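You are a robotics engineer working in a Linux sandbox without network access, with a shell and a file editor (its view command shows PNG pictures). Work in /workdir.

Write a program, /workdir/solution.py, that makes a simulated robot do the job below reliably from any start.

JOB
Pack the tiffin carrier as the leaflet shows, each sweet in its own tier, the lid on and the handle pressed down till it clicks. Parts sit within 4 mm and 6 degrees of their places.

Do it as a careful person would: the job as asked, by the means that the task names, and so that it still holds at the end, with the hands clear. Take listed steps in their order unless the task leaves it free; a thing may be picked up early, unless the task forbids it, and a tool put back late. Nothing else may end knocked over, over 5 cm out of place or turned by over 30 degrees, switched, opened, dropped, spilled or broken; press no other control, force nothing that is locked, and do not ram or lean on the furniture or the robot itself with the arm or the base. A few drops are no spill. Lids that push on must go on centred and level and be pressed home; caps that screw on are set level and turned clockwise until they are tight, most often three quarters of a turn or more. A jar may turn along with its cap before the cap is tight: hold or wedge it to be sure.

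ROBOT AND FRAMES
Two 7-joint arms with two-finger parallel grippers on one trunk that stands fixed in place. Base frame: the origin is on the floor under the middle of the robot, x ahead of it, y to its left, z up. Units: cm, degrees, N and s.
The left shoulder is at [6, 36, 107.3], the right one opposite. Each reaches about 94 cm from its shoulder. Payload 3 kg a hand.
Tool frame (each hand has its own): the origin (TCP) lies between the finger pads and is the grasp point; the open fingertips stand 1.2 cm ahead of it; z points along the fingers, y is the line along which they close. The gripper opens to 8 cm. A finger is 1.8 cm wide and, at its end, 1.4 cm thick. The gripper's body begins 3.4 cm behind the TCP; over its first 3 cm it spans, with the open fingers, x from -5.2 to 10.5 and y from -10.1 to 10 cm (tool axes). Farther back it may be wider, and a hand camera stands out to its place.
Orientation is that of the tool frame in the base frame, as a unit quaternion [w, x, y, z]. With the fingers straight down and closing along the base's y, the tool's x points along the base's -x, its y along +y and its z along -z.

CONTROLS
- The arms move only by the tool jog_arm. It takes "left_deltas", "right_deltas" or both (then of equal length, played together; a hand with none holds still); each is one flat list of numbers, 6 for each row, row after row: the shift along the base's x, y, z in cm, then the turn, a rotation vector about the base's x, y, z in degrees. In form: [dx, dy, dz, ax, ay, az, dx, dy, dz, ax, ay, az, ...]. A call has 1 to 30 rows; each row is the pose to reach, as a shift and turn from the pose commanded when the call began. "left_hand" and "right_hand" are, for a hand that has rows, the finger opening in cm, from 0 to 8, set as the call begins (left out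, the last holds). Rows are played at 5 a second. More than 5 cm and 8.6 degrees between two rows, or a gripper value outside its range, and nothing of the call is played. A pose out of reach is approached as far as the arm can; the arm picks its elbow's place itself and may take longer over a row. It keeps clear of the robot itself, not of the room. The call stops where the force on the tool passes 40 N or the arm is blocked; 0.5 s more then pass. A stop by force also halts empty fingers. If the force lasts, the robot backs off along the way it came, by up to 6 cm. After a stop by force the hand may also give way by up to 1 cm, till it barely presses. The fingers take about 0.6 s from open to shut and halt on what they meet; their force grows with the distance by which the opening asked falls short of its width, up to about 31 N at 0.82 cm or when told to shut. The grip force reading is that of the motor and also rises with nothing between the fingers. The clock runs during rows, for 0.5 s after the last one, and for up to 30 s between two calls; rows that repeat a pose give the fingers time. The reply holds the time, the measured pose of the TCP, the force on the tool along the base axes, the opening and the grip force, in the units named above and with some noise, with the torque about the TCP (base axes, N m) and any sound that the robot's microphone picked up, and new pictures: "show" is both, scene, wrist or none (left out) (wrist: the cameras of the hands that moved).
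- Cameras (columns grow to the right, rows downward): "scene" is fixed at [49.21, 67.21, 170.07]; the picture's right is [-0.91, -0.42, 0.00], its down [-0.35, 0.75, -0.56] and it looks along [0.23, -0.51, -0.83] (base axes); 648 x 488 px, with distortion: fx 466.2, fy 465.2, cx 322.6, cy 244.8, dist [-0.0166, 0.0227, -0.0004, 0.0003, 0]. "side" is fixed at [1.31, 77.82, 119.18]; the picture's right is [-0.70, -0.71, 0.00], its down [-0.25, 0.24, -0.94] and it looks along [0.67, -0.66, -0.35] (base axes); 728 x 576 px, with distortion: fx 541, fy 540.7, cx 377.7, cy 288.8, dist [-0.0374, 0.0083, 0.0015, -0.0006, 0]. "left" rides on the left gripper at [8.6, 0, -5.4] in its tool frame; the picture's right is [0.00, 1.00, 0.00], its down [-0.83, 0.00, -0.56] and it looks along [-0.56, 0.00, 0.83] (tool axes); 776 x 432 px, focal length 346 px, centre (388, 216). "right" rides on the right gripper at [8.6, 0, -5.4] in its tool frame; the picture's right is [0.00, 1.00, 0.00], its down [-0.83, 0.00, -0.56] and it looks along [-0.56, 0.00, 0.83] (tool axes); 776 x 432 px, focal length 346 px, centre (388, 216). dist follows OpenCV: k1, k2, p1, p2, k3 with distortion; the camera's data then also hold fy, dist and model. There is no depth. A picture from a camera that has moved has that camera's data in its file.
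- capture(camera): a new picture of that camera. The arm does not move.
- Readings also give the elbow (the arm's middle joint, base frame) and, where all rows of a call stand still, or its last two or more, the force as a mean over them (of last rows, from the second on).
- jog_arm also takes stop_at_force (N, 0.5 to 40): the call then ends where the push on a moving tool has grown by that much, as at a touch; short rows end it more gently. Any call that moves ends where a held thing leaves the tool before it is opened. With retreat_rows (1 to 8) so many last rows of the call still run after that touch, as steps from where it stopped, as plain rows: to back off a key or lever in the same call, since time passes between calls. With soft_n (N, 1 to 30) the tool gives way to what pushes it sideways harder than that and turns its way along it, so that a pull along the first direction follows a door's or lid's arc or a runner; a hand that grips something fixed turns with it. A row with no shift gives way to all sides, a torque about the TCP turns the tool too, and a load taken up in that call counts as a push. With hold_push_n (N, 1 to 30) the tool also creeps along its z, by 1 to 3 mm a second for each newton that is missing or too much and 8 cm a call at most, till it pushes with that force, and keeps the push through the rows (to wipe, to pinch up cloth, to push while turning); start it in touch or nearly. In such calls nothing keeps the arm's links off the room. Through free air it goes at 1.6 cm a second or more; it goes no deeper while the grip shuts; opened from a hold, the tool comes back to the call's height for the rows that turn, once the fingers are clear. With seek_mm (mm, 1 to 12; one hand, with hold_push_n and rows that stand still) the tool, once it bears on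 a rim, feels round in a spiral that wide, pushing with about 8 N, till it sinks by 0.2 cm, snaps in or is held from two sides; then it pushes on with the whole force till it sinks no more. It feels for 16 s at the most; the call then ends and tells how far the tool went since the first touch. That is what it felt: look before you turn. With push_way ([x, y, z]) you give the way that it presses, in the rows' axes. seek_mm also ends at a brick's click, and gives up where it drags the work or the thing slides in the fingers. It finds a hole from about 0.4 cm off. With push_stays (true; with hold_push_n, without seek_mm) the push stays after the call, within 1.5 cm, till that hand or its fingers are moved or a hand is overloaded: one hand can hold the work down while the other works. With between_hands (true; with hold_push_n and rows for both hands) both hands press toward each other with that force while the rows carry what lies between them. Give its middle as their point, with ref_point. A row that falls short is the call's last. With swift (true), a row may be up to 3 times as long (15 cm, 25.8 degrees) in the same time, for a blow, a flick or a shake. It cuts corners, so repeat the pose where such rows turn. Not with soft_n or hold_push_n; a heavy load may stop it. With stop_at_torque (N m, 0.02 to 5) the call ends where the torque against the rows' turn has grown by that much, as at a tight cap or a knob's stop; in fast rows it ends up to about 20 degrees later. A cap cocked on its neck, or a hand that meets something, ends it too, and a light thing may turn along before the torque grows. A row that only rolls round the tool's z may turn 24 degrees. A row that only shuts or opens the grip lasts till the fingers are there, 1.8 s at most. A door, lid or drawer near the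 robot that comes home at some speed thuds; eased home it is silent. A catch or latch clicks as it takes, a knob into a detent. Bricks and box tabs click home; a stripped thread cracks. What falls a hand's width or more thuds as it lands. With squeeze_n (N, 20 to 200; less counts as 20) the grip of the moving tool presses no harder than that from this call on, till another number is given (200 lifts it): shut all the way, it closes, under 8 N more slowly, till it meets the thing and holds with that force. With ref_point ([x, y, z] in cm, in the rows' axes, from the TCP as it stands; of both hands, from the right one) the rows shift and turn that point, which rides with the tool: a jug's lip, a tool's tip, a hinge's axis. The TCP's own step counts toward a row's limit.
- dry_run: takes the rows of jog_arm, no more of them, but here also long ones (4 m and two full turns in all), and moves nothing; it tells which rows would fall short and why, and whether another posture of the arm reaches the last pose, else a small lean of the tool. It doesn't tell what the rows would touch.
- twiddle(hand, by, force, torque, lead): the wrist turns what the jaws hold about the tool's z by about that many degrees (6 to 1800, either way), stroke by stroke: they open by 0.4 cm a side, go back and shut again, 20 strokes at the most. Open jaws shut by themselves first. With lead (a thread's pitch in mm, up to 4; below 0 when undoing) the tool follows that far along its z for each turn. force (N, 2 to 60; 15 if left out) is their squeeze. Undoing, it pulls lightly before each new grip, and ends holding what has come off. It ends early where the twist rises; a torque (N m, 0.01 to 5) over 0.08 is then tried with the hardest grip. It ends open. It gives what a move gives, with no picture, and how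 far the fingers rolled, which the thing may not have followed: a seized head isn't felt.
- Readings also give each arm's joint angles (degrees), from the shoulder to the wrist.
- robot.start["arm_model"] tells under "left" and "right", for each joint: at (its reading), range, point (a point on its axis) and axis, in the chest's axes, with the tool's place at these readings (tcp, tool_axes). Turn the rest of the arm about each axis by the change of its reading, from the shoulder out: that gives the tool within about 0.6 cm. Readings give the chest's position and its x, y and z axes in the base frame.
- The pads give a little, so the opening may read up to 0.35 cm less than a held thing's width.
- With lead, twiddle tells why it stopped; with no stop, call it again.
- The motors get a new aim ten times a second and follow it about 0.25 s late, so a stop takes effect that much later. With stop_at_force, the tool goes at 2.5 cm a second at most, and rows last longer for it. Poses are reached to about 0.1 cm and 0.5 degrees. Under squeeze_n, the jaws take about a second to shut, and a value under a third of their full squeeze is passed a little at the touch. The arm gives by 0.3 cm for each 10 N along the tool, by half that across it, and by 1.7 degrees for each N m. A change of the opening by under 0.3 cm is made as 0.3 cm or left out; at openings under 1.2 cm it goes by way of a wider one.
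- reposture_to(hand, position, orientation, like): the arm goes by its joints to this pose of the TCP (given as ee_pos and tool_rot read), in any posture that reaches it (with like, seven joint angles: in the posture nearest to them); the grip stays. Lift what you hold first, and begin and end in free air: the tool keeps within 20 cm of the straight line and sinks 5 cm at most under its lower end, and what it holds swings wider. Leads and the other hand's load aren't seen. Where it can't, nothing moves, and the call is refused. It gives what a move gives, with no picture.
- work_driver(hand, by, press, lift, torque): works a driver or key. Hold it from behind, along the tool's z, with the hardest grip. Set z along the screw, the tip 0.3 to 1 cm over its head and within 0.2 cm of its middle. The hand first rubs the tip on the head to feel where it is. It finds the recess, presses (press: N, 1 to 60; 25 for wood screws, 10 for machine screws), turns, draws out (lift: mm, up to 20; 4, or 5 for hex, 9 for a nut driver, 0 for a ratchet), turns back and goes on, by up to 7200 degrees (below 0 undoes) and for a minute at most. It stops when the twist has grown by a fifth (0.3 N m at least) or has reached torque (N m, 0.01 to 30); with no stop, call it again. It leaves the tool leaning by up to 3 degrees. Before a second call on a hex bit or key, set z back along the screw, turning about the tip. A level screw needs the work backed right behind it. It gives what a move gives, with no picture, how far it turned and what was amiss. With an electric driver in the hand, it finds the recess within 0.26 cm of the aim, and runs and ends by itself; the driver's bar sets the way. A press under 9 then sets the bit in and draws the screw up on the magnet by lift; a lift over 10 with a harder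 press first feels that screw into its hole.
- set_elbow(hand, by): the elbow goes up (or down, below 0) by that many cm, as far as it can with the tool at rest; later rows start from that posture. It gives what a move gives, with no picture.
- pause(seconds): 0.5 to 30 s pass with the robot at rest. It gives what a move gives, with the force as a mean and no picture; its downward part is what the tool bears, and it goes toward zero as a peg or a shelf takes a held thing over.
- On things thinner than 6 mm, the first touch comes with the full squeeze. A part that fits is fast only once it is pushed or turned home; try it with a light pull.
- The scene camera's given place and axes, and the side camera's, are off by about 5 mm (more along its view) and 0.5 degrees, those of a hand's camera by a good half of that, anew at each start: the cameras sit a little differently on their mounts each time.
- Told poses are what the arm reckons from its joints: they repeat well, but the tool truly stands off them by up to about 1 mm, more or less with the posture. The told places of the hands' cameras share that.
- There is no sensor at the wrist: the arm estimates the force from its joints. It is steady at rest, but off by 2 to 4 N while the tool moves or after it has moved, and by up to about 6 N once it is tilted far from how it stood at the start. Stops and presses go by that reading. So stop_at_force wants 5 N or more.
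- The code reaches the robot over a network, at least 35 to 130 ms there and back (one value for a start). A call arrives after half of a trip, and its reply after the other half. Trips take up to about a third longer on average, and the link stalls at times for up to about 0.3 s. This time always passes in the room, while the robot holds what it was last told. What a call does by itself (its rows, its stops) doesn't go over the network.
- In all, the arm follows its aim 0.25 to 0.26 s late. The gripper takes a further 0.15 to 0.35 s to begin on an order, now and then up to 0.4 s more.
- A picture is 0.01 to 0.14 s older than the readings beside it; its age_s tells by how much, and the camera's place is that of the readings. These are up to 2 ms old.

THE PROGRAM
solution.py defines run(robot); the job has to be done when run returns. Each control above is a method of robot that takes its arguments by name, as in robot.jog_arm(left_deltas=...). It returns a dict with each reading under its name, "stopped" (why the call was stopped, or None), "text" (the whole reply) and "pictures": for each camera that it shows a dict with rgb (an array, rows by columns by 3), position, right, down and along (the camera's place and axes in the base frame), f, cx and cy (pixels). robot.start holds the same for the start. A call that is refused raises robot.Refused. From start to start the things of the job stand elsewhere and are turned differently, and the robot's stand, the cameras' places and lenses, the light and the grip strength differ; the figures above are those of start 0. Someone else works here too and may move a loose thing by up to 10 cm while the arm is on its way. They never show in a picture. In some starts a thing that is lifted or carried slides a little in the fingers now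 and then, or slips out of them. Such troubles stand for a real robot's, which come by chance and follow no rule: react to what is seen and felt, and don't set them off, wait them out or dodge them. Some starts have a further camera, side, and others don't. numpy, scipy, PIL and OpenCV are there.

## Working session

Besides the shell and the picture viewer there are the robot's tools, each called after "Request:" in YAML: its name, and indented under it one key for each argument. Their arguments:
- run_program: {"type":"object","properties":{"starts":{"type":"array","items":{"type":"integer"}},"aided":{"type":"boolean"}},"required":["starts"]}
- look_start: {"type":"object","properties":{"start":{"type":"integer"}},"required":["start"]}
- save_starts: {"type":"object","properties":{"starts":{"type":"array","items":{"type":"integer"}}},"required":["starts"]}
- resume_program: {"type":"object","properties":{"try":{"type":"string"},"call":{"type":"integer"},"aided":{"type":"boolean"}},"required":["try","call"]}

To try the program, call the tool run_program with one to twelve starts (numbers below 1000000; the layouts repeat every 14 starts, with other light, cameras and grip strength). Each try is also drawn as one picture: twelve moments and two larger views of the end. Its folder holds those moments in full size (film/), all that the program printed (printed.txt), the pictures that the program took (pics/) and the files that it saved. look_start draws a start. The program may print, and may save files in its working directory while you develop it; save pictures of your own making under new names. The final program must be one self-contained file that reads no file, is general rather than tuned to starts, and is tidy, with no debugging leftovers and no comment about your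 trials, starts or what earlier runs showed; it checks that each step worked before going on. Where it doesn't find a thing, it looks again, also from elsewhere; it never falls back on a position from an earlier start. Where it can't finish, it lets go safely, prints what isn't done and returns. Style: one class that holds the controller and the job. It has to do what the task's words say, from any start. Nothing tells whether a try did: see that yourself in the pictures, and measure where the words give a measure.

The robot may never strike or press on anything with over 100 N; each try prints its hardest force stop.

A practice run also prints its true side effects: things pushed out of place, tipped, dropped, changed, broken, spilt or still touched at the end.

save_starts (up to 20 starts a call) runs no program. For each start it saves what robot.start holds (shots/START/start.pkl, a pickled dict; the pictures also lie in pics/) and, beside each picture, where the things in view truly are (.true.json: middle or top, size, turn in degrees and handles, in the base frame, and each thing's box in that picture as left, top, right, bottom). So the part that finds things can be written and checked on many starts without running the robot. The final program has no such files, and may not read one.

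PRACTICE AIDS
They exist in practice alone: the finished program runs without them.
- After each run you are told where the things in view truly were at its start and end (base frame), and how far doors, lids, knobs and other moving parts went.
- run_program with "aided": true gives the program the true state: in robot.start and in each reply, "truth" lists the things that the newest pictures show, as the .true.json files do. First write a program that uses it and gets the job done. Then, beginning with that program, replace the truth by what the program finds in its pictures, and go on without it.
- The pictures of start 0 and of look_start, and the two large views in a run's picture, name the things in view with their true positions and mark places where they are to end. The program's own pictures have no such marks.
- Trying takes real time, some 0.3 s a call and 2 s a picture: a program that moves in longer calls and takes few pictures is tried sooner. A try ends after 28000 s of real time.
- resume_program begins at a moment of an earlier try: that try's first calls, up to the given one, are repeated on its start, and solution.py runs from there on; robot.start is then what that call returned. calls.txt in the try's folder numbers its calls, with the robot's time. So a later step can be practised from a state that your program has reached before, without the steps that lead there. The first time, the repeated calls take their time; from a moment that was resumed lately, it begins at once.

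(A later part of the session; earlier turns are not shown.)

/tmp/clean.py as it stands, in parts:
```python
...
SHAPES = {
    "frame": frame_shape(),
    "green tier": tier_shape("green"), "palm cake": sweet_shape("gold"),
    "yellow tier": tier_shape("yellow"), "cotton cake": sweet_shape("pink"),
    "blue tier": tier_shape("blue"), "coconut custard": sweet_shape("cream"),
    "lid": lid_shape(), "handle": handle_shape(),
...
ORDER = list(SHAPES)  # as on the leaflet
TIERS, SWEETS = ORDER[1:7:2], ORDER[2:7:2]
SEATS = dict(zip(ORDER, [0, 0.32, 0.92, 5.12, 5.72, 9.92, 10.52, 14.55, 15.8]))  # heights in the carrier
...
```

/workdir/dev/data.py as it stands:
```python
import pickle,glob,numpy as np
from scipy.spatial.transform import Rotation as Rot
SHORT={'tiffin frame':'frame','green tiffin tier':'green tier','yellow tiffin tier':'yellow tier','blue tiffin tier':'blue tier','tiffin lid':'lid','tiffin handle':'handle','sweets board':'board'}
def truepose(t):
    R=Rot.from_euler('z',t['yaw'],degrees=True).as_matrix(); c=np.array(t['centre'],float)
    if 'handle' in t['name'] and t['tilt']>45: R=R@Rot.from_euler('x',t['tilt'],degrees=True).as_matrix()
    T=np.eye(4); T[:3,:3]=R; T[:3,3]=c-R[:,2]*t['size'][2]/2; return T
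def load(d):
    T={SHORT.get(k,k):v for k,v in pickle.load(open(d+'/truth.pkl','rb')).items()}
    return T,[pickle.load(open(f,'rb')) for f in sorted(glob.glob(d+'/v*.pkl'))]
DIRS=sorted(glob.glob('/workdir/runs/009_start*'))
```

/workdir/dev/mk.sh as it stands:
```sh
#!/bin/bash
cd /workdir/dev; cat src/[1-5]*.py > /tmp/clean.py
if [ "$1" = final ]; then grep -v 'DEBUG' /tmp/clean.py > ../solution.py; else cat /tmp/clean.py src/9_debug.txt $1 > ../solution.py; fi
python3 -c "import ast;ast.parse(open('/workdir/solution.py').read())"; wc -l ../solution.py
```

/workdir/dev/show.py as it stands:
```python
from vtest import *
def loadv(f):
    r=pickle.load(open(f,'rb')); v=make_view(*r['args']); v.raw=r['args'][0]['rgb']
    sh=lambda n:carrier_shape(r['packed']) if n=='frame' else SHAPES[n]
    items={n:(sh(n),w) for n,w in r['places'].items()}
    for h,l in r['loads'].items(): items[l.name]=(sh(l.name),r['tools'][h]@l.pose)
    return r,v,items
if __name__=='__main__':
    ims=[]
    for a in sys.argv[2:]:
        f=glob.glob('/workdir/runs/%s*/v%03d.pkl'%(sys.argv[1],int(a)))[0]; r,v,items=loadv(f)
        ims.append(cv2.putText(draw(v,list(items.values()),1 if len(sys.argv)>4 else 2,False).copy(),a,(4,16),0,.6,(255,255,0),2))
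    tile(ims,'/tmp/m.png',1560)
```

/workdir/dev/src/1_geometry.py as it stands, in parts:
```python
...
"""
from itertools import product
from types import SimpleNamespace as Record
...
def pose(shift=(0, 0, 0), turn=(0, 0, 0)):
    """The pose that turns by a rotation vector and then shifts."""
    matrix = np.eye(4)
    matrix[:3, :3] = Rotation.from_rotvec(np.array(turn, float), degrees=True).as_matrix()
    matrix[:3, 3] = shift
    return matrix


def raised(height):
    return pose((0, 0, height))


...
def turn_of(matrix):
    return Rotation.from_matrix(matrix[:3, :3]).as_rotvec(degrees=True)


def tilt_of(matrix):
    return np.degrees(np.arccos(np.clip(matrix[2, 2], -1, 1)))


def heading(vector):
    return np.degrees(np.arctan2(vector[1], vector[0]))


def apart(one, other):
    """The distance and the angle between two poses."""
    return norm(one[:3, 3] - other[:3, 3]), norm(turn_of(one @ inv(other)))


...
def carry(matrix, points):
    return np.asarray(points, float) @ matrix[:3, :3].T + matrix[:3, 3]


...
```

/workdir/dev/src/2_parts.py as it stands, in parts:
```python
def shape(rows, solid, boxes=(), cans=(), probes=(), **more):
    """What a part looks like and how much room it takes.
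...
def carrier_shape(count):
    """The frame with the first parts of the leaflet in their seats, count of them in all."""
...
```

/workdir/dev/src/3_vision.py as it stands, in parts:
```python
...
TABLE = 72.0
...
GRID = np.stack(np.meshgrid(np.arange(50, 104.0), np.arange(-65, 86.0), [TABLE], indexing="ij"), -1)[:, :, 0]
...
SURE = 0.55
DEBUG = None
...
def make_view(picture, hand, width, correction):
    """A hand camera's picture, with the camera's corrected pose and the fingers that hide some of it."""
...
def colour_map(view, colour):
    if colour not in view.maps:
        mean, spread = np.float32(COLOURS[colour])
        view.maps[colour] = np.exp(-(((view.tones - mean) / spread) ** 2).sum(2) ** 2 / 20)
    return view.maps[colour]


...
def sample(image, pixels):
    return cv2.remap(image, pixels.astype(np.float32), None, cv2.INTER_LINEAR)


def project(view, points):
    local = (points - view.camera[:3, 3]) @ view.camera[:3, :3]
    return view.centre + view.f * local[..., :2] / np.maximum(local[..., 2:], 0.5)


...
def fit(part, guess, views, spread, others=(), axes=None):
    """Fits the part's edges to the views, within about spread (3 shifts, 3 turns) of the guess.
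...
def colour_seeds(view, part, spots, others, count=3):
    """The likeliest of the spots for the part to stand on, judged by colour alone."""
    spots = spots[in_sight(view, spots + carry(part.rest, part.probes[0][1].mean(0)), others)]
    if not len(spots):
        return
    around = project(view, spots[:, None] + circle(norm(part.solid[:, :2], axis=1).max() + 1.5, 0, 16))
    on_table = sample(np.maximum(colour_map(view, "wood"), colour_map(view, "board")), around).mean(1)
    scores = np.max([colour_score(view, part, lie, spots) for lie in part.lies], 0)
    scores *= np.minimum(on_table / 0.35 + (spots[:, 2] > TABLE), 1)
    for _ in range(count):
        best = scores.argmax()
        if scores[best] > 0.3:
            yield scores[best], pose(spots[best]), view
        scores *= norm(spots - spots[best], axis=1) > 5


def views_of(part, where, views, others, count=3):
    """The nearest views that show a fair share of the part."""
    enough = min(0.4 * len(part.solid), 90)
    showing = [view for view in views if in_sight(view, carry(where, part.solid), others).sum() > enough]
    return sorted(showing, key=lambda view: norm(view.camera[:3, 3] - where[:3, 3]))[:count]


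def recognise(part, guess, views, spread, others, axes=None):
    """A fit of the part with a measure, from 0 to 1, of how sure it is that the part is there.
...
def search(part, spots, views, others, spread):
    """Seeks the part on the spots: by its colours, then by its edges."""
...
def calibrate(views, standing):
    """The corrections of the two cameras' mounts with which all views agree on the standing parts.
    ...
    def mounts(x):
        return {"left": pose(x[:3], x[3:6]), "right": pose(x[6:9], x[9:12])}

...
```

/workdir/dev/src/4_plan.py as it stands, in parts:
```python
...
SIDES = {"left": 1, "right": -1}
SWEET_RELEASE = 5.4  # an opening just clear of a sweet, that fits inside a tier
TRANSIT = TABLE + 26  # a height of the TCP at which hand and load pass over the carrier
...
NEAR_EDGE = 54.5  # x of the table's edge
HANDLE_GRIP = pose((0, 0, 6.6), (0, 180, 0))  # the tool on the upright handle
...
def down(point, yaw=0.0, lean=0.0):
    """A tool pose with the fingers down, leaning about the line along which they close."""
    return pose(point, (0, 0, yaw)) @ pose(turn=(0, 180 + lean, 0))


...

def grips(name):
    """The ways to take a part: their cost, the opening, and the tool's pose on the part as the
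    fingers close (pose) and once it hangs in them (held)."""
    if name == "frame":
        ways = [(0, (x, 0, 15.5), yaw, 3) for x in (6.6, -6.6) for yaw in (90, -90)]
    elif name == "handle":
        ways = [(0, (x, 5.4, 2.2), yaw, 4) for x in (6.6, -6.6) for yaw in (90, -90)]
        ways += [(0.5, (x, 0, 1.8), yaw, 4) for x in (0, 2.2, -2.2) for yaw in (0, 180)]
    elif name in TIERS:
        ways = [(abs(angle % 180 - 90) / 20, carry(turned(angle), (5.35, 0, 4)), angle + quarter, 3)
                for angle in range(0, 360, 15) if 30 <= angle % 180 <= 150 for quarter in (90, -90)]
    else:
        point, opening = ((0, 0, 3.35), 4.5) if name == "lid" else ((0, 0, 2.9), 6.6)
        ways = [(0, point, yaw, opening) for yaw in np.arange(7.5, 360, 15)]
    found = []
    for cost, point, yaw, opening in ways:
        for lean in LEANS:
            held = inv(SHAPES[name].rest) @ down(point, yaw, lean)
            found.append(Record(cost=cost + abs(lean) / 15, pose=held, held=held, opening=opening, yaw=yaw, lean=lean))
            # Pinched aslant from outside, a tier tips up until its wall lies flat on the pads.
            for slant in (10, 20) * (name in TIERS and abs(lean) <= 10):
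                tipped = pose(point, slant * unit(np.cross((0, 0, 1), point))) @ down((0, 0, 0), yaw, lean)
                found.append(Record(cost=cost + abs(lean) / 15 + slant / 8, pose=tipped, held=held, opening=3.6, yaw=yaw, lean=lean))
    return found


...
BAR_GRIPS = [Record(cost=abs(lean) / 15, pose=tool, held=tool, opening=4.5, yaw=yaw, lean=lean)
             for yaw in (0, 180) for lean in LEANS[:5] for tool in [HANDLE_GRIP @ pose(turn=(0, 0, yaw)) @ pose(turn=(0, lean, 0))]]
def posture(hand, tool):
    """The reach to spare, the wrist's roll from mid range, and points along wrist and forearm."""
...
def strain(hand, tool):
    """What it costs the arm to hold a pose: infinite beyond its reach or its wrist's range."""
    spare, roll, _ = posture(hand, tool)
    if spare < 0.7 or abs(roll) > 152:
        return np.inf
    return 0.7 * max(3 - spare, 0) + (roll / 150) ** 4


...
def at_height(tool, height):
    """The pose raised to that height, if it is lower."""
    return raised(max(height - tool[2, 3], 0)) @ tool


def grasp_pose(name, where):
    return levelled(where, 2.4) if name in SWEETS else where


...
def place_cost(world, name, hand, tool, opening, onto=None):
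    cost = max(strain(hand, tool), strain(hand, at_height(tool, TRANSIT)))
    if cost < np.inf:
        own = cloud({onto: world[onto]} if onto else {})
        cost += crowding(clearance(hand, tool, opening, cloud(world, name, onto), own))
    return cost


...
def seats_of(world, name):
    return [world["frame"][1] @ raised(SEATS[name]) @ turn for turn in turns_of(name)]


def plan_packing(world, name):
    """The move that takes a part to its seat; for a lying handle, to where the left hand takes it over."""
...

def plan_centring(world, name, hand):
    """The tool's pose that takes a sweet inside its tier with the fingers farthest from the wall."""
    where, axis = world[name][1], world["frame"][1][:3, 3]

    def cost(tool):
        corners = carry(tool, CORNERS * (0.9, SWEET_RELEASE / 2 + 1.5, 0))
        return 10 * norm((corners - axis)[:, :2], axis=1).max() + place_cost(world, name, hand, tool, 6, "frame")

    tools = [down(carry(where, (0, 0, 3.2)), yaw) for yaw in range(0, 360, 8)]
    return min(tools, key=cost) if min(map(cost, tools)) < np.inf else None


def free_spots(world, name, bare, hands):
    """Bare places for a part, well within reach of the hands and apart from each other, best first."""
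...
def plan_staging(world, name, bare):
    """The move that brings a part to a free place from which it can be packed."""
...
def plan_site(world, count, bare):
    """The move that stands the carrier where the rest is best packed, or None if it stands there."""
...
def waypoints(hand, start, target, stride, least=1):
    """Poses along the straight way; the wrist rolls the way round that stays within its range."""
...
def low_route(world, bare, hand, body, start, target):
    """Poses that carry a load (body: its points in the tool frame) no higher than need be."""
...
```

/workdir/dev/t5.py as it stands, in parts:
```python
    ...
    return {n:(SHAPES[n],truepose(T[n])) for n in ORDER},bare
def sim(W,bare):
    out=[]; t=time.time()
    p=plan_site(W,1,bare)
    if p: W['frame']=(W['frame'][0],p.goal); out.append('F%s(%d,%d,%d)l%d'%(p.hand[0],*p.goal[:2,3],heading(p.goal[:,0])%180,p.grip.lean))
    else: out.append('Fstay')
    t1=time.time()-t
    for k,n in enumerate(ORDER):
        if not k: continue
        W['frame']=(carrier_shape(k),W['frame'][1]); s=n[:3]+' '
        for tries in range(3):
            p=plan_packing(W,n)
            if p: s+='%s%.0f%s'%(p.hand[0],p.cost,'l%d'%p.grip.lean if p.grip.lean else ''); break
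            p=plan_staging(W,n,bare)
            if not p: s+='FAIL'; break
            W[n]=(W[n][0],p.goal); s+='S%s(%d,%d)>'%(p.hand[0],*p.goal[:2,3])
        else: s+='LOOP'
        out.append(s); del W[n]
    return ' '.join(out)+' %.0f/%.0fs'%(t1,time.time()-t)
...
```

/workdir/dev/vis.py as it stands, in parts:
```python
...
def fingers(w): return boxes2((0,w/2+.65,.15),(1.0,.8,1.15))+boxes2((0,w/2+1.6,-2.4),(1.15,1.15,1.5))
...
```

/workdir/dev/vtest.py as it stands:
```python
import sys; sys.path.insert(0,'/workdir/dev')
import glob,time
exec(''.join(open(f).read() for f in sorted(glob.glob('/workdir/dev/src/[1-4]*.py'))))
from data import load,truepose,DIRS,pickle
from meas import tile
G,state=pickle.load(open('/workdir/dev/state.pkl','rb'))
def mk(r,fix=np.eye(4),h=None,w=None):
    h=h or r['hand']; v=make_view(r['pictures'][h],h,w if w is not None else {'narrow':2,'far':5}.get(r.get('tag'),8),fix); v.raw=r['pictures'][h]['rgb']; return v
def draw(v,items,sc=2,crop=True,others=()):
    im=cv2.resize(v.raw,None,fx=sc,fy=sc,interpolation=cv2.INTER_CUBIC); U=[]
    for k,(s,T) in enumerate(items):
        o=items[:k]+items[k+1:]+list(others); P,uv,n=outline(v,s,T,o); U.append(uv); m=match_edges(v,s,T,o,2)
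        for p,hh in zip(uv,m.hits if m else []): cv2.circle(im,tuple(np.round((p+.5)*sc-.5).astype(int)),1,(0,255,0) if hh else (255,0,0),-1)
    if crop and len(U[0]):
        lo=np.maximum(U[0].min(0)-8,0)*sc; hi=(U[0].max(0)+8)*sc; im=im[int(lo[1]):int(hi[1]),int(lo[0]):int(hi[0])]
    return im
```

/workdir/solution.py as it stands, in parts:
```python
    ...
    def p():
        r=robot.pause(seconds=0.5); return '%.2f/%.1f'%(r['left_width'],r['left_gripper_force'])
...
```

```bash
cd /workdir/dev && cat > src/5_job.py <<'E'


# ------------------------------------------------------------------------------ the job

LOOKOUTS = [{"left": down((56, 32, 110)), "right": down((56, -16, 110))},
            {"left": down((68, 16, 106), 75), "right": down((68, -28, 106), 75)},
            {"left": down((68, 48, 106), -75), "right": down((68, 4, 106), -75)}]
SEARCH_ORDER = ["lid", *TIERS, *SWEETS, "frame", "handle"]  # the most distinctive first
SOFT_CLOSING = (5.2, 4.85, 4.5)  # in one go the jaws would overshoot and dent a sweet
TIP = 17.5  # height of the uprights
TRIES = 10  # for each part


class TiffinPacker:
    """Controller and job. A step that goes wrong raises RuntimeError and is tried again."""

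    def __init__(self, robot):
        self.robot, self.readings = robot, robot.start
        self.mounts = {hand: np.eye(4) for hand in SIDES}  # corrections of the cameras' poses
        self.places = {}  # where the things on the table stand; "frame" is the growing carrier
        self.loads = {}  # for a hand that holds a part: its name and its pose in the tool frame
        self.packed = 1  # how many parts of ORDER the carrier is made of
        self.bare = np.zeros(GRID.shape[:2], bool)  # where there is room on the table top
        self.calibrated = self.sited = self.clicked = False

    # -------------------------------------------------------------------------- moving

    def tool(self, hand):
        w, x, y, z = self.readings[f"{hand}_tool_rot"]
        return pose(self.readings[f"{hand}_ee_pos"], Rotation.from_quat([x, y, z, w]).as_rotvec(degrees=True))

    def width(self, hand):
        return self.readings[f"{hand}_width"]

    def jog(self, hand, poses, opening=None, **options):
        """Plays the poses. Gives the reason if the move was cut short."""
        for first in range(0, len(poses), 20):
            start = self.tool(hand)
            rows = [np.r_[step[:3, 3] - start[:3, 3], turn_of(step @ inv(start))] for step in poses[first:first + 20]]
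            options[f"{hand}_deltas"] = np.ravel(rows).round(3).tolist()
            if opening is not None:
                options[f"{hand}_hand"] = float(opening)
            self.readings = self.robot.jog_arm(**options)
            self.clicked |= "snap" in str(self.readings.get("heard"))
            if hand in self.loads and self.width(hand) < 0.15:
                raise RuntimeError(f"the {self.loads.pop(hand).name} slipped out of the fingers")
            if self.readings["stopped"]:
                return self.readings["stopped"]
        return ""

    def set_fingers(self, hand, opening):
        self.jog(hand, [self.tool(hand)], opening)

    def feel(self, hand, target, force, stride=0.5):
        """Goes toward the target until something resists with that force; tells whether it did."""
        return bool(self.jog(hand, waypoints(hand, self.tool(hand), target, stride), stop_at_force=force))

    def move(self, hand, target, opening=None, within=0.5, route=None):
        """Goes through free air, straight or by the route, to within that distance of the target."""
        for _ in range(4):
            start = self.tool(hand)
            poses = route(start, target) if route else waypoints(hand, start, target, 2.8 if hand in self.loads else 4.5)
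            stopped = self.jog(hand, poses, opening)
            if stopped and "left the tool" not in stopped:
                raise RuntimeError(f"the {hand} arm was {stopped}")
            if stopped and hand in self.loads:
                self.check_load(hand, self.look(hand))
            distance, angle = apart(self.tool(hand), target)
            if distance < within and angle < 5 * within:
                return
        if distance > 0.5 or angle > 2.5:
            raise RuntimeError(f"the {hand} arm does not get to its pose")

    def travel(self, hand, target, opening=None):
        """Takes an empty hand up, across and down to the target."""
        if self.tool(hand)[2, 3] < TRANSIT - 0.5:
            self.move(hand, at_height(self.tool(hand), TRANSIT))
        self.move(hand, at_height(target, TRANSIT), opening)
        if target[2, 3] < TRANSIT:
            self.move(hand, target)

    def convey(self, hand, target):
        """Takes a loaded hand to the target, low over the table."""
        load = self.loads[hand]
        body = carry(load.pose, self.shape_of(load.name).solid)
        self.move(hand, target, route=partial(low_route, self.world(), self.bare, hand, body))

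    def park(self, hand):
        self.travel(hand, down((44, 44 * SIDES[hand], 108)), 8)

    # -------------------------------------------------------------------------- looking

    def shape_of(self, name):
        return carrier_shape(self.packed) if name == "frame" else SHAPES[name]

    def world(self):
        return {name: (self.shape_of(name), where) for name, where in self.places.items()}

    def others(self, name):
        """All that may hide a part: the other things on the table and in the hands."""
        held = {load.name: (self.shape_of(load.name), self.tool(hand) @ load.pose) for hand, load in self.loads.items()}
        return [thing for other, thing in {**self.world(), **held}.items() if other != name]

    def look(self, hand):
        picture = self.robot.capture(camera=hand)["pictures"][hand]
        return make_view(picture, hand, self.width(hand), self.mounts[hand])

    def seek(self, name, views, known):
        """Seeks a part on the table; the next one also in the carrier, and leaning on something."""
        spots = GRID[GRID[..., 0] > NEAR_EDGE]
        for _, where in known:
            spots = spots[norm(spots[:, :2] - where[:2, 3], axis=1) > 4.5]
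        ways = [(spots, (0.8, 0.8, 0.02, 0.05, 0.05, 3) if name == "frame" else (0.8, 0.8, 0.4, 2.5, 2.5, 6))]
        if name == ORDER[self.packed] and "frame" in self.places:
            seats = np.array(list(product(range(-2, 3), range(-2, 3), [SEATS[name]])))
            ways += [(carry(self.places["frame"], seats), ways[0][1]), (spots, (0.8, 0.8, 1.2, 10, 10, 6))]
        for spots, spread in ways:
            found = search(self.shape_of(name), spots, views, known, spread)
            if found.sure > SURE:
                break
        return found

    def observe(self, views, wanted=()):
        """Follows the things that the views show; seeks those that have gone and the wanted ones.

        Gives the names of the things that were seen.
        """
        seen, missing = set(), set(wanted)

        def note(name, found):
            if found.sure > SURE:
                self.places[name] = on_table(found.pose) if name == "frame" else found.pose
                seen.add(name)
                missing.discard(name)
            else:
                missing.add(name)

        for name, (part, where) in self.world().items():
            near = views_of(part, where, views, self.others(name), 2)
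            if near:
                spread = (0.5, 0.5, 0.02, 0.05, 0.05, 3) if name == "frame" else (0.5, 0.5, 0.2, 1.5, 1.5, 3)
                note(name, recognise(part, where, near, spread, self.others(name)))
        for name in [name for name in SEARCH_ORDER if name in missing]:
            note(name, self.seek(name, views, [thing for other, thing in self.world().items() if other not in missing]))
        return seen

    def survey(self, thorough=False):
        """Looks over the table, and from further places as long as a loose thing isn't seen."""
        views, loose = [], ["frame", *ORDER[self.packed:]]
        for lookout in LOOKOUTS:
            for hand in sorted(SIDES, key=lambda hand: SIDES[hand] * (self.tool(hand) - lookout[hand])[1, 3]):
                self.travel(hand, lookout[hand], 8)
                views.append(self.look(hand))
            if not thorough or lookout is LOOKOUTS[-1]:
                seen = self.observe(views, loose)
                if seen >= set(loose):
                    break
        wood, board = (np.array([sample(colour_map(view, colour), project(view, GRID)) for view in views])
                       for colour in ("wood", "board"))
        self.bare = (self.bare | (wood.max(0) > 0.3)) & (board.sum(0) <= 0.6 * np.maximum(wood, board).sum(0) + 0.05)
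        for name in loose[:2]:
            if name not in seen:
                raise RuntimeError(f"the {name} is nowhere to be seen")
        return views

    def fit_load(self, hand, view):
        """The pose in the tool frame at which the held part appears."""
        load, tool = self.loads[hand], self.tool(hand)
        spreads = [(0.08, 0.03, 0.4, 1, 1.5, 1)] if load.name in SWEETS else np.outer((0.7, 2.5), (0.3, 0.08, 0.3, 1.5, 3, 1.5))
        fits = [fit(self.shape_of(load.name), tool @ load.pose @ inv(load.bias), [view], spread, self.others(load.name), tool)
                for spread in spreads]
        found = fits[-1] if fits[-1].support > fits[0].support + 0.08 else fits[0]
        if DEBUG is not None: DEBUG.append(('load', hand, load, view, found, fits))
        if found.support < 0.4:
            if load.name in SWEETS and self.readings[f"{hand}_gripper_force"] < 0.8:
                self.release(hand, SWEET_RELEASE)
            raise RuntimeError(f"the {load.name} isn't seen in the fingers")
        return inv(tool) @ found.pose

    def check_load(self, hand, view):
        """Measures how the part lies in the fingers."""
        self.loads[hand].pose = self.fit_load(hand, view) @ self.loads[hand].bias

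    # -------------------------------------------------------------------------- handling

    def reach_for(self, hand, name, tool):
        """Brings the open fingers round a part, gently."""
        self.move(hand, tool @ raised(-3.5), within=0.1)
        if self.feel(hand, tool, 8):
            self.move(hand, tool @ raised(-5))
            raise RuntimeError(f"the fingers met something at the {name}")

    def close_on(self, hand, name, expected):
        for opening in SOFT_CLOSING if name in SWEETS else [0]:
            self.set_fingers(hand, opening)
        if self.width(hand) < 0.15:
            self.set_fingers(hand, 3)
            raise RuntimeError(f"the fingers missed the {name}")
        self.loads[hand] = Record(name=name, pose=expected, nominal=expected, bias=np.eye(4))

    def release(self, hand, opening):
        del self.loads[hand]
        self.set_fingers(hand, opening)

    def pick(self, name, plan):
        hand, grip = plan.hand, plan.grip
        self.park(next(other for other in SIDES if other != hand))

        def grasp():
            return grasp_pose(name, self.places[name]) @ grip.pose

        planned = grasp()
        self.travel(hand, raised(7) @ planned @ raised(-5), grip.opening)
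        for near in (False, True):
            if near:
                self.move(hand, grasp() @ raised(-4.5))
            if name not in self.observe([self.look(hand)]) or np.any(np.greater(apart(grasp(), planned), (2, 15))):
                raise RuntimeError(f"the {name} isn't where it was")
        self.reach_for(hand, name, grasp())
        self.close_on(hand, name, inv(grip.held))
        where, load = self.places.pop(name), self.loads[hand]
        if name in SWEETS:
            # From so near, the uneven cup fits a little off: only changes of that fit count.
            load.pose = load.pose @ inv(grasp_pose(name, where)) @ where
            load.bias = inv(self.fit_load(hand, self.look(hand))) @ load.pose
        self.move(hand, raised(2.5) @ self.tool(hand))
        self.check_load(hand, self.look(hand))

    def holding(self, hand, goal):
        """The tool's pose that has the load at the goal. A tilted sweet settles level by itself."""
        load = self.loads[hand]
        if load.name not in SWEETS:
            return goal @ inv(load.pose)
        upright = goal @ inv(load.nominal)
        return pose(carry(goal, (0, 0, 2.4)) - carry(upright @ load.pose, (0, 0, 2.4))) @ upright

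    def lower(self, hand, goal):
        """Lowers the load until it stands; tells whether that is at the goal."""
        tool = self.holding(hand, goal)
        if self.loads[hand].name in SWEETS:
            self.feel(hand, raised(0.05) @ tool, 6)
        else:
            for force in (7, 12):
                self.feel(hand, raised(-0.5) @ tool, force)
                if self.tool(hand)[2, 3] < tool[2, 3] + 0.35:
                    break
        if DEBUG is not None: DEBUG.append(('lower', hand, tool))
        return self.tool(hand)[2, 3] < tool[2, 3] + 0.8

    def set_down(self, hand, goal):
        name = self.loads[hand].name
        self.convey(hand, raised(2.5) @ self.holding(hand, goal))
        self.lower(hand, goal)
        self.release(hand, self.width(hand) + 2)
        self.places[name] = goal
        self.move(hand, self.tool(hand) @ raised(-5))

    def unload(self, hand):
        """Puts what the hand still holds on a free place of the table."""
        other, load = next(other for other in SIDES if other != hand), self.loads[hand]
        self.move(other, self.tool(other) @ raised(-4))
        self.park(other)
        world = {**self.world(), load.name: (self.shape_of(load.name), self.tool(hand) @ load.pose)}
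        goals = [(cost, pose(spot, (0, 0, yaw)) @ rest) for cost, spot in free_spots(world, load.name, self.bare, {hand: (72, 99)})
                 for yaw in range(0, 360, 30) for rest in (world[load.name][0].rest, np.eye(4))]
        if not goals:
            raise RuntimeError(f"there is no room to put the {load.name} down")
        costs = [cost + place_cost(world, load.name, hand, self.holding(hand, goal), self.width(hand) + 2) for cost, goal in goals]
        self.set_down(hand, goals[np.argmin(costs)][1])

    # -------------------------------------------------------------------------- packing

    def take_over(self, offer):
        """The right hand holds the handle out, and the left takes it by its grip."""
        def grasp():
            self.check_load("right", self.look("right"))
            return self.tool("right") @ self.loads["right"].pose @ HANDLE_GRIP

        self.convey("right", self.holding("right", offer))
        self.travel("left", grasp() @ raised(-12), 4.5)
        self.reach_for("left", "handle", grasp())
        self.close_on("left", "handle", inv(HANDLE_GRIP))
        self.release("right", 4)
        self.move("right", self.tool("right") @ raised(-6))
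        self.park("right")

    def insert(self, name, hand, seat):
        """Takes the held part to its seat (a pose in the carrier), looking twice on the way down."""
        site = self.places["frame"]
        last = TIP - 2.8 if name in TIERS else SEATS[name] + 5.5 if name in SWEETS else TIP + 0.8

        def above(height):
            return raised(height - SEATS[name]) @ self.holding(hand, self.places["frame"] @ seat)

        self.convey(hand, above(TIP + 2.5))
        for height in (TIP + 2.5, last):
            self.move(hand, above(height), within=0.15)
            view = self.look(hand)
            self.check_load(hand, view)
            seen = self.observe([view])
            if "frame" not in seen and height != last or np.any(np.greater(apart(self.places["frame"], site), (2, 15))):
                raise RuntimeError("the carrier isn't where it was")
            self.move(hand, above(height), within=0.06)
        self.clicked = False
        if not self.lower(hand, self.places["frame"] @ seat):
            raise RuntimeError(f"the {name} doesn't go down all the way")
        self.release(hand, SWEET_RELEASE if name in SWEETS else 2.2 if name in TIERS else 4)
        self.places[name] = self.places["frame"] @ seat

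    def inspect(self, name, hand):
        """Looks at a part in the carrier from above; gives how far and how much turned it is off its seat."""
        if self.tool(hand)[2, 3] < TRANSIT + 1.5:
            self.move(hand, at_height(self.tool(hand), TRANSIT + 2))
        self.set_fingers(hand, 8)
        view = self.look(hand)
        if name not in self.observe([view], [name]):
            raise RuntimeError(f"the {name} isn't seen in the carrier")
        where, seat = self.places[name], self.places["frame"] @ raised(SEATS[name])
        if name in SWEETS and apart(where, seat)[0] < 3:
            guess = pose((*where[:2, 3], seat[2, 3]))
            where = self.places[name] = fit(SHAPES[name], guess, [view], (0.3, 0.3, 0.04, 0.3, 0.3, 1), self.others(name)).pose
        turn = min(apart(where, seat)[1] for seat in seats_of(self.world(), name)) if name in (*TIERS, "handle") else tilt_of(where)
        if DEBUG is not None: DEBUG.append(('seat', name, view, where, seat, turn))
        return apart(where, seat)[0], turn

    def centre_sweet(self, name, hand):
        """Takes a sweet again inside its tier and sets it in the middle."""
        tool = plan_centring(self.world(), name, hand)
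        if tool is None:
            raise RuntimeError(f"the {name} can't be reached in its tier")
        centred = pose((*(self.places["frame"] - self.places[name])[:2, 3], 0)) @ tool
        self.travel(hand, raised(5) @ tool, SWEET_RELEASE + 0.4)
        self.reach_for(hand, name, tool)
        for opening in SOFT_CLOSING:
            self.set_fingers(hand, opening)
        for step in (raised(0.3) @ tool, raised(0.3) @ centred, centred):
            self.move(hand, step, within=0.06)
        self.set_fingers(hand, SWEET_RELEASE)
        self.places[name] = centred @ inv(tool) @ self.places[name]

    def press_handle(self, hand):
        """Presses on the grip with the shut fingers, harder and harder, until the catches click."""
        tools = [self.places["handle"] @ grip.pose for grip in BAR_GRIPS if abs(grip.lean) <= 10]
        tool = min(tools, key=lambda tool: strain(hand, tool) + abs(tilt_of(tool) - 180) / 5)
        self.travel(hand, raised(4) @ tool, 0)
        for force in (7, 12, 12, 20):
            if not self.clicked:
                self.feel(hand, raised(-1) @ tool, force, 0.2)

    def settle(self, name, hand):
        """Checks the part that is in the carrier and sees it home; tells whether it is packed now."""
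        for slack in (0.2, 0.25, 0.33) if name in SWEETS else (0.5, 0.5):
            distance, turn = self.inspect(name, hand)
            if name in SWEETS and slack < distance < 3:
                self.centre_sweet(name, hand)
            elif distance > slack or turn > 4.5:
                return False
            elif name == "handle" and not self.clicked:
                self.press_handle(hand)
            else:
                del self.places[name]
                self.packed += 1
                return True
        raise RuntimeError(f"the {name} doesn't go home")

    def pack(self, name, plan):
        hand, seat = plan.hand, inv(self.places["frame"]) @ plan.goal
        self.pick(name, plan)
        if tilt_of(plan.goal) > 10:
            self.take_over(plan.goal)
            hand = "left"
            seat = inv(self.places["frame"]) @ min(seats_of(self.world(), name), key=lambda seat: strain("left", seat @ HANDLE_GRIP))
        self.insert(name, hand, seat)
        if not self.settle(name, hand):
            raise RuntimeError(f"the {name} doesn't sit right")

    def advance(self):
        """Takes the next step: frees the hands, stands the carrier well, or moves the next part."""
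        for hand in list(self.loads):
            self.unload(hand)
        if not self.calibrated:
            views = self.survey(thorough=True)
            self.mounts = calibrate(views, [thing for name, thing in self.world().items() if name not in SWEETS])
            self.calibrated = True
        self.survey()
        name = ORDER[self.packed]
        if norm((self.places[name] - self.places["frame"])[:2, 3]) < 3:
            hand, tool = plan_overlook(self.places["frame"])
            self.park(next(other for other in SIDES if other != hand))
            self.travel(hand, tool)
            if self.settle(name, hand):
                return
        world = self.world()
        if not self.sited and (plan := plan_site(world, self.packed, self.bare)):
            self.pick("frame", plan)
            self.set_down(plan.hand, plan.goal)
            self.sited = True
            return
        self.sited = True
        if plan := plan_packing(world, name):
            self.pack(name, plan)
        elif plan := plan_staging(world, name, self.bare):
            self.pick(name, plan)
            self.set_down(plan.hand, plan.goal)
        else:
            self.sited = False
            raise RuntimeError(f"there is no way to bring the {name} to the carrier")

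    def attempt(self, step, *arguments):
        try:
            step(*arguments)
        except (RuntimeError, self.robot.Refused) as trouble:
            print(f"Trouble: {trouble}.")
            if DEBUG is not None: DEBUG.append(('note', 'TROUBLE c%d' % self.robot.calls, trouble))

    def run(self):
        tries = Counter()
        while self.packed < len(ORDER) and tries[self.packed] < TRIES:
            tries[self.packed] += 1
            self.attempt(self.advance)
        for hand in list(self.loads):
            self.attempt(self.unload, hand)
        for hand in SIDES:
            if hand not in self.loads:
                self.attempt(self.park, hand)
        undone = ", ".join(ORDER[self.packed:])
        print(f"Not packed: {undone}." if undone else "The carrier is packed and its handle has clicked.")


def run(robot):
    TiffinPacker(robot).run()
E
python3 - <<'E'
s=open('src/1_geometry.py').read()
s=s.replace("from itertools","from collections import Counter\nfrom functools import partial\nfrom itertools")
open('src/1_geometry.py','w').write(s)
s=open('src/4_plan.py').read()
s=s.replace('''def grips(name):''','''def on_table(where):
    return pose((*where[:2, 3], TABLE), (0, 0, heading(where[:, 0])))


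def grips(name):''')
s=s.replace('''def plan_centring(''','''def plan_overlook(site):
    """The hand and its pose for a look down into the carrier."""
    ways = [(hand, down((*site[:2, 3], TRANSIT + 2), yaw)) for hand in SIDES for yaw in range(0, 360, 30)]
    return min(ways, key=lambda way: strain(*way) + min(strain(way[0], raised(-22) @ way[1]), 9))


def plan_centring(''').replace("(0, 0, 3.2)), yaw) for yaw in range(0, 360, 8)","(0, 0, 3.4)), yaw) for yaw in range(0, 360, 8)")
open('src/4_plan.py','w').write(s)
s=open('src/3_vision.py').read()
s=s.replace("    on_table = sample(","    wooden = sample(").replace("np.minimum(on_table / 0.35","np.minimum(wooden / 0.35")
open('src/3_vision.py','w').write(s)
s=open('src/9_debug.txt').read()
s=s.replace("fits[1].support","fits[-1].support")
s=s.replace("""_,name,view,found,seat=e; d=inv(seat)@found.pose; t=view.truth
            log('  SEAT c%d'%view.id,name,'sup %.2f n%d'%(found.support,found.seen),d[:3,3],turn_of(d).round(1),s.err(name,found.pose,view),""","""_,name,view,where,seat,turn=e; t=view.truth
            log('  SEAT c%d'%view.id,name,(where-seat)[:3,3],'%.1f'%turn,s.err(name,where,view),""")
s=s.replace("def observe(s,views,seek=()):","def observe(s,views,seek=()):")
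s=s.replace("""    def append(s,e):""","""    def convey(s,hand,target):
        c=s.robot.calls; t=s.robot.t; super().convey(hand,target); log('  conveyed c%d-%d %.0fs'%(c,s.robot.calls,s.robot.t-t))
    def append(s,e):""")
s=s.replace("if r['stopped'] or r.get('heard')","if r['stopped'] or r.get('heard') or 'short' in r['text']")
open('src/9_debug.txt','w').write(s)
E
./mk.sh; cat > /tmp/a.py <<'E'
import sys; sys.path.insert(0,'/workdir/dev')
from show import *
np.set_printoptions(precision=2,suppress=True,linewidth=200)
for d in sorted(glob.glob('/workdir/runs/013_*')):
    ref=None; out=''
    for f in sorted(glob.glob(d+'/v*.pkl')):
        r=pickle.load(open(f,'rb')); h=r['args'][1]; l=r['loads'].get(h)
        if not l or l.name not in SWEETS:
            if out: print(out); out=''
            ref=None; continue
        r,v,items=loadv(f); T=r['tools'][h]; tp=carry(inv(T),r['truth'][l.name]['centre'])
        if ref is None: cur=l.pose; bias=np.eye(4); t0=tp
        fo=fit(SHAPES[l.name],T@cur@inv(bias),[v],(0.08,0.03,0.4,1,1.5,1),[],T); a=inv(T)@fo.pose
        if ref is None: ref=cur; bias=inv(a)@cur; out='%s %s %s b%s s%.2f'%(d[-1],f[-7:-4],l.name[:4],carry(a,(0,0,2.4))-carry(cur,(0,0,2.4)),fo.support)
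        else:
            cur=a@bias; out+=' | %s s%.2f'%((carry(cur,(0,0,1.65))-carry(ref,(0,0,1.65))-(tp-t0)),fo.support)
E
OMP_NUM_THREADS=1 python3 /tmp/a.py
```

```text
1349 ../solution.py
2 098 palm b[-0.    0.01 -0.11] s0.71 | [ 0.01  0.04 -0.06] s0.74 | [-0.01  0.03 -0.06] s0.81
2 125 palm b[0.02 0.02 0.09] s0.52 | [0.04 0.02 0.04] s0.58 | [-0.02  0.14 -0.07] s0.40 | [-0.04  0.2  -0.11] s0.57
2 188 cott b[-0.04  0.   -0.15] s0.67 | [-0.07 -0.01 -0.01] s0.70 | [-0.04  0.05  0.02] s0.67 | [-0.05  0.07 -0.05] s0.70
2 293 coco b[ 0.03  0.03 -0.05] s0.65 | [-0.02 -0.03  0.01] s0.63
3 105 palm b[ 0.02 -0.01  0.07] s0.52 | [-0.   -0.07  0.01] s0.62 | [ 0.09 -0.04  0.1 ] s0.58
3 133 palm b[-0.01  0.01 -0.18] s0.76 | [-0.07 -0.05 -0.05] s0.80 | [-0.09 -0.07 -0.05] s0.75 | [-0.05 -0.02 -0.05] s0.76
3 198 cott b[-0.03  0.02 -0.01] s0.84 | [-0.01 -0.05 -0.07] s0.75 | [-0.09  0.01 -0.09] s0.77 | [-0.07  0.03 -0.11] s0.90
3 264 coco b[-0.    0.    0.13] s0.40 | [ 0.05 -0.01  0.06] s0.72 | [-0.03  0.09  0.07] s0.74 | [-0.02  0.07  0.07] s0.72
4 089 palm b[0.02 0.02 0.04] s0.57 | [0.08 0.06 0.  ] s0.67 | [ 0.01  0.02 -0.03] s0.74 | [-0.04  0.14  0.  ] s0.78
4 156 cott b[-0.02  0.01 -0.  ] s0.90 | [ 0.    0.01 -0.04] s0.83 | [-0.04  0.09 -0.04] s0.93 | [-0.03  0.07  0.01] s0.93
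4 251 coco b[-0.    0.02  0.1 ] s0.64 | [ 0.01 -0.01 -0.09] s0.62 | [-0.03 -0.03  0.01] s0.66 | [-0.01 -0.04  0.01] s0.74
5 086 palm b[ 0.01  0.02 -0.03] s0.74 | [ 0.01 -0.09 -0.02] s0.76
5 104 palm b[-0.   -0.01 -0.14] s0.61 | [-0.06  0.01  0.03] s0.73 | [-0.01  0.02 -0.07] s0.64 | [-0.09  0.1  -0.04] s0.67
5 168 cott b[-0.03 -0.01 -0.13] s0.77 | [-0.06 -0.03 -0.09] s0.77 | [-0.02 -0.01 -0.04] s0.83 | [-0.13 -0.05 -0.01] s0.83
5 230 coco b[0.07 0.03 0.05] s0.67 | [0.02 0.04 0.05] s0.67 | [-0.02  0.06  0.05] s0.69
5 258 coco b[-0.03 -0.   -0.03] s0.66 | [ 0.   -0.02 -0.07] s0.61 | [ 0.05 -0.01 -0.1 ] s0.64 | [ 0.01 -0.03  0.01] s0.64
6 125 palm b[-0.01  0.   -0.02] s0.80 | [-0.07 -0.04 -0.03] s0.80 | [-0.02 -0.01 -0.08] s0.70 | [-0.04 -0.06 -0.07] s0.74
6 191 cott b[-0.04 -0.01 -0.1 ] s0.88 | [ 0.03 -0.01 -0.09] s0.87 | [ 0.   -0.05 -0.04] s0.81 | [-0.07  0.04  0.04] s0.84
6 259 coco b[-0.02 -0.01  0.11] s0.77 | [-0.02  0.02 -0.07] s0.81 | [ 0.07  0.05 -0.05] s0.77 | [-0.01 -0.   -0.1 ] s0.74
7 095 palm b[ 0.02 -0.01 -0.12] s0.72 | [-0.08 -0.05 -0.05] s0.72 | [-0.1   0.08 -0.06] s0.76 | [-0.1   0.03 -0.02] s0.78
7 164 cott b[-0.01 -0.01 -0.09] s0.84 | [-0.03 -0.05 -0.05] s0.83 | [-0.01 -0.03 -0.01] s0.90 | [-0.01 -0.09  0.01] s0.90
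7 233 coco b[-0.01  0.   -0.02] s0.65 | [-0.02  0.01 -0.18] s0.56 | [ 0.02 -0.02 -0.06] s0.60 | [-0.03  0.08 -0.03] s0.72
8 085 palm b[ 0.03 -0.01 -0.05] s0.78 | [ 0.05  0.02 -0.08] s0.78 | [ 0.01  0.   -0.05] s0.70 | [-0.01  0.02 -0.01] s0.74
8 150 cott b[-0.05 -0.    0.12] s0.87 | [-0.07  0.01  0.01] s0.97 | [ 0.02 -0.03  0.07] s0.73 | [-0.04  0.01  0.09] s0.73
8 216 coco b[-0.03 -0.01 -0.  ] s0.63 | [-0.02  0.05  0.01] s0.59 | [-0.01 -0.02  0.03] s0.62
8 245 coco b[ 0.03 -0.   -0.08] s0.85 | [ 0.   -0.04 -0.17] s0.73 | [ 0.05  0.05 -0.07] s0.70 | [ 0.08 -0.02 -0.16] s0.72
```

```bash
cd /workdir/dev && python3 - <<'E'
s=open('src/5_job.py').read()
a=s.index('    def fit_load'); b=s.index('    # -------------------------------------------------------------------------- handling')
s=s[:a]+'''    def check_load(self, hand, view):
        """Measures how the part lies in the fingers. A sweet can only slide down in them."""
        load, tool = self.loads[hand], self.tool(hand)
        spreads = [(0.04, 0.02, 0.4, 0.5, 1, 1)] if load.name in SWEETS else np.outer((0.7, 2.5), (0.3, 0.08, 0.3, 1.5, 3, 1.5))
        fits = [fit(self.shape_of(load.name), tool @ load.pose, [view], spread, self.others(load.name), tool) for spread in spreads]
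        found = fits[-1] if fits[-1].support > fits[0].support + 0.08 else fits[0]
        if DEBUG is not None: DEBUG.append(('load', hand, load, view, found, fits))
        if found.support > 0.42:
            load.pose = inv(tool) @ found.pose
        elif load.name not in SWEETS:
            raise RuntimeError(f"the {load.name} isn't seen in the fingers as it was taken")
        elif self.readings[f"{hand}_gripper_force"] < 0.8:
            self.release(hand, SWEET_RELEASE)
            raise RuntimeError(f"the {load.name} slipped out of the fingers")

'''+s[b:]
s=s.replace(", bias=np.eye(4))",")")
s=s.replace('''        where, load = self.places.pop(name), self.loads[hand]
        if name in SWEETS:
            # From so near, the uneven cup fits a little off: only changes of that fit count.
            load.pose = load.pose @ inv(grasp_pose(name, where)) @ where
            load.bias = inv(self.fit_load(hand, self.look(hand))) @ load.pose
''','''        where = self.places.pop(name)
        self.loads[hand].pose = inv(grasp_pose(name, where) @ grip.held) @ where
''')
open('src/5_job.py','w').write(s)
s=open('src/9_debug.txt').read()
s=s.replace("@load.bias","")
open('src/9_debug.txt','w').write(s)

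s=open('t5.py').read()
s=s.replace("def sim(W,bare):",'''ROUTES=[]
def chk(W,n,p,bare,k):
    T=grasp_pose(n,W[n][1]); w={m:x for m,x in W.items() if m!=n}; hand=p.hand
    body=carry(inv(p.grip.held),W[n][0].solid); a=raised(2.5)@T@p.grip.held
    legs=[(hand,body,a,raised(20-SEATS[n] if p.goal[2,3]>72.2 and n!='handle' else 0 if tilt_of(p.goal)>10 and tilt_of(p.goal)<90 else 2.5)@p.goal@p.grip.held)]
    if 10<tilt_of(p.goal)<90:
        seat=min(seats_of(W,n),key=lambda s:strain('left',s@HANDLE_GRIP))
        legs.append(('left',carry(inv(HANDLE_GRIP),W[n][0].solid),p.goal@HANDLE_GRIP,raised(4.2)@seat@HANDLE_GRIP))
    o=''
    for hand,body,a,b in legs:
        t=time.time(); R=low_route(w,bare,hand,body,a,b); t=time.time()-t
        sp=np.array([posture(hand,x)[:2] for x in R]); hs=np.array([carry(x,body)[:,2].min()-72 for x in R])
        ROUTES.append((n,w,np.array([carry(x,body.mean(0)) for x in R]),hs))
        o+='[%d/%d%s%s]'%((hs>5).sum(),len(R),' SP%.1f'%sp[:,0].min() if sp[:,0].min()<0 else '',' ROLL%d'%abs(sp[:,1]).max() if abs(sp[:,1]).max()>160 else '')
    return o
def sim(W,bare):''')
s=s.replace("if p: W['frame']=(W['frame'][0],p.goal); out","if p: out.append(chk(W,'frame',p,bare,0)); W['frame']=(W['frame'][0],p.goal); out")
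s=s.replace("if p.grip.lean else ''); break","if p.grip.lean else '')+chk(W,n,p,bare,k)+(str(p.goal[:3,3]) if n=='handle' else ''); break")
s=s.replace("W[n]=(W[n][0],p.goal); s+=","s+=chk(W,n,p,bare,k); W[n]=(W[n][0],p.goal); s+=")
s+="  pickle.dump(ROUTES,open('/tmp/routes%s.pkl'%sys.argv[1],'wb'))\n"
open('t5.py','w').write(s)
E
export OMP_NUM_THREADS=1; (python3 t5.py 0 > /tmp/o0 2>&1 & python3 t5.py 1 > /tmp/o1 2>&1; wait); cat /tmp/o0 /tmp/o1
```

```text
0 [0/5] Fl(71,3,89)l0 gre l2[17/30 SP-0.1] pal r1[15/26] yel l1[19/19] cot l1[16/17] blu r3l-10[16/16] coc r1[14/20] lid l0[14/27] han r4l10[3/14][20/26][ 66. -28.  80.] 1/2s
2 Fstay gre l1[16/21] pal [0/7]Sr(60,-13)>l1[17/28] yel l0[12/15] cot l1[14/16] blu l4l-20[15/17] coc l1[13/25] lid l0[13/24] han r6l-10[5/16][20/41][ 73. -20.  84.] 4/6s
4 [0/18] Fl(62,16,89)l0 gre l1[12/28] pal r1[18/31] yel l0[17/25] cot l1[15/19] blu r2[16/23 SP-0.7] coc r1[15/28] lid l0[14/24] han r3l10[3/21][17/26][ 73. -12.  80.] 1/2s
6 [16/28] Fl(66,65,89)l0 gre l2[18/26] pal l2[11/49] yel l0[15/22] cot l1[15/31] blu l5l10[15/47 SP-2.2] coc l1[15/34] lid l0[14/14] han r4l10[5/30][16/42][ 73. -12.  80.] 5/6s
8 [0/19] Fl(75,24,89)l0 gre l1[16/16] pal l1[20/30] yel l0[13/14] cot l1[16/20] blu l2[14/19] coc [0/18]Sr(58,9)>l1[15/18] lid l0[14/24] han r4l10[3/18][19/26][ 73. -12.  80.] 4/5s
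10 [0/11] Fl(64,14,89)l0 gre l1[19/25] pal r1[14/27] yel l0[14/14] cot l1[12/15] blu r2[14/22] coc r1[17/28] lid l0[15/25] han [0/16]Sr(73,-39)>r3l10[4/18][20/25][ 73. -12.  80.] 4/5s
12 Fstay gre l5l10[14/25 SP-0.0] pal [2/22]Sr(72,3)>l2[16/22] yel l0[16/19] cot l1[14/20] blu r8l20[14/25] coc [0/11]Sr(70,3)>l1[14/18] lid l0[13/18] han [0/10]Sr(77,-27)>r4l10[5/31][19/33][ 73. -12.  80.] 6/8s
1 [0/4] Fl(68,8,89)l0 gre l1[18/28] pal r1[15/26] yel l0[15/24] cot l1[15/18] blu r3l-10[14/16] coc l1[15/16] lid l0[14/26] han r4[5/14][23/23 SP-0.4][ 73. -20.  84.] 1/2s
3 [0/5] Fl(76,7,89)l0 gre l3l10[15/20] pal [10/36]Sl(73,46)>l1[15/26] yel l0[15/20] cot l1[13/14] blu r1[16/16] coc l1[12/16] lid l2l-20[15/28] han r4l10[3/12][17/26 SP-0.4][ 66. -28.  80.] 5/7s
5 [9/26] Fl(68,62,89)l0 gre l1[16/21] pal l1[19/35] yel l0[15/24] cot l1[16/41] blu l4l-10[16/38 SP-1.4] coc [0/21]Sr(65,7)>l1[17/33] lid l4l30[23/32] han r3l10[4/16][16/41][ 73. -12.  80.] 5/6s
7 [9/15] Fl(72,42,89)l0 gre l2[16/17] pal l1[17/25] yel l0[13/14] cot l1[16/23] blu l5l-10[14/28 SP-3.1] coc l1[15/30] lid l1l-10[13/14] han r6l10[5/31][15/31][ 73. -12.  80.] 4/5s
9 [14/31] Fl(66,65,89)l0 gre l1[19/20] pal l1[23/41] yel l0[17/29] cot l2[15/27] blu l6l-10[14/38 SP-1.7] coc l1[18/43] lid l0[15/15] han r3l10[3/15][16/42][ 73. -12.  80.] 4/5s
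11 [13/27] Fl(64,65,89)l0 gre l3[18/29] pal l1[26/42] yel l0[15/20] cot l1[15/28] blu l5l-20[15/43] coc l2[16/35] lid l0[14/15] han r3l10[3/18][16/43][ 73. -12.  80.] 6/8s
13 Fstay gre l1[14/15] pal [4/37]Sl(78,40)>l1[12/26] yel l0[12/18] cot l1[15/16] blu l2[14/17 SP-0.6] coc l1[13/14] lid l1l-10[13/26] han r4l-10[5/16][19/23 SP-0.1][ 73. -20.  84.] 4/6s
```

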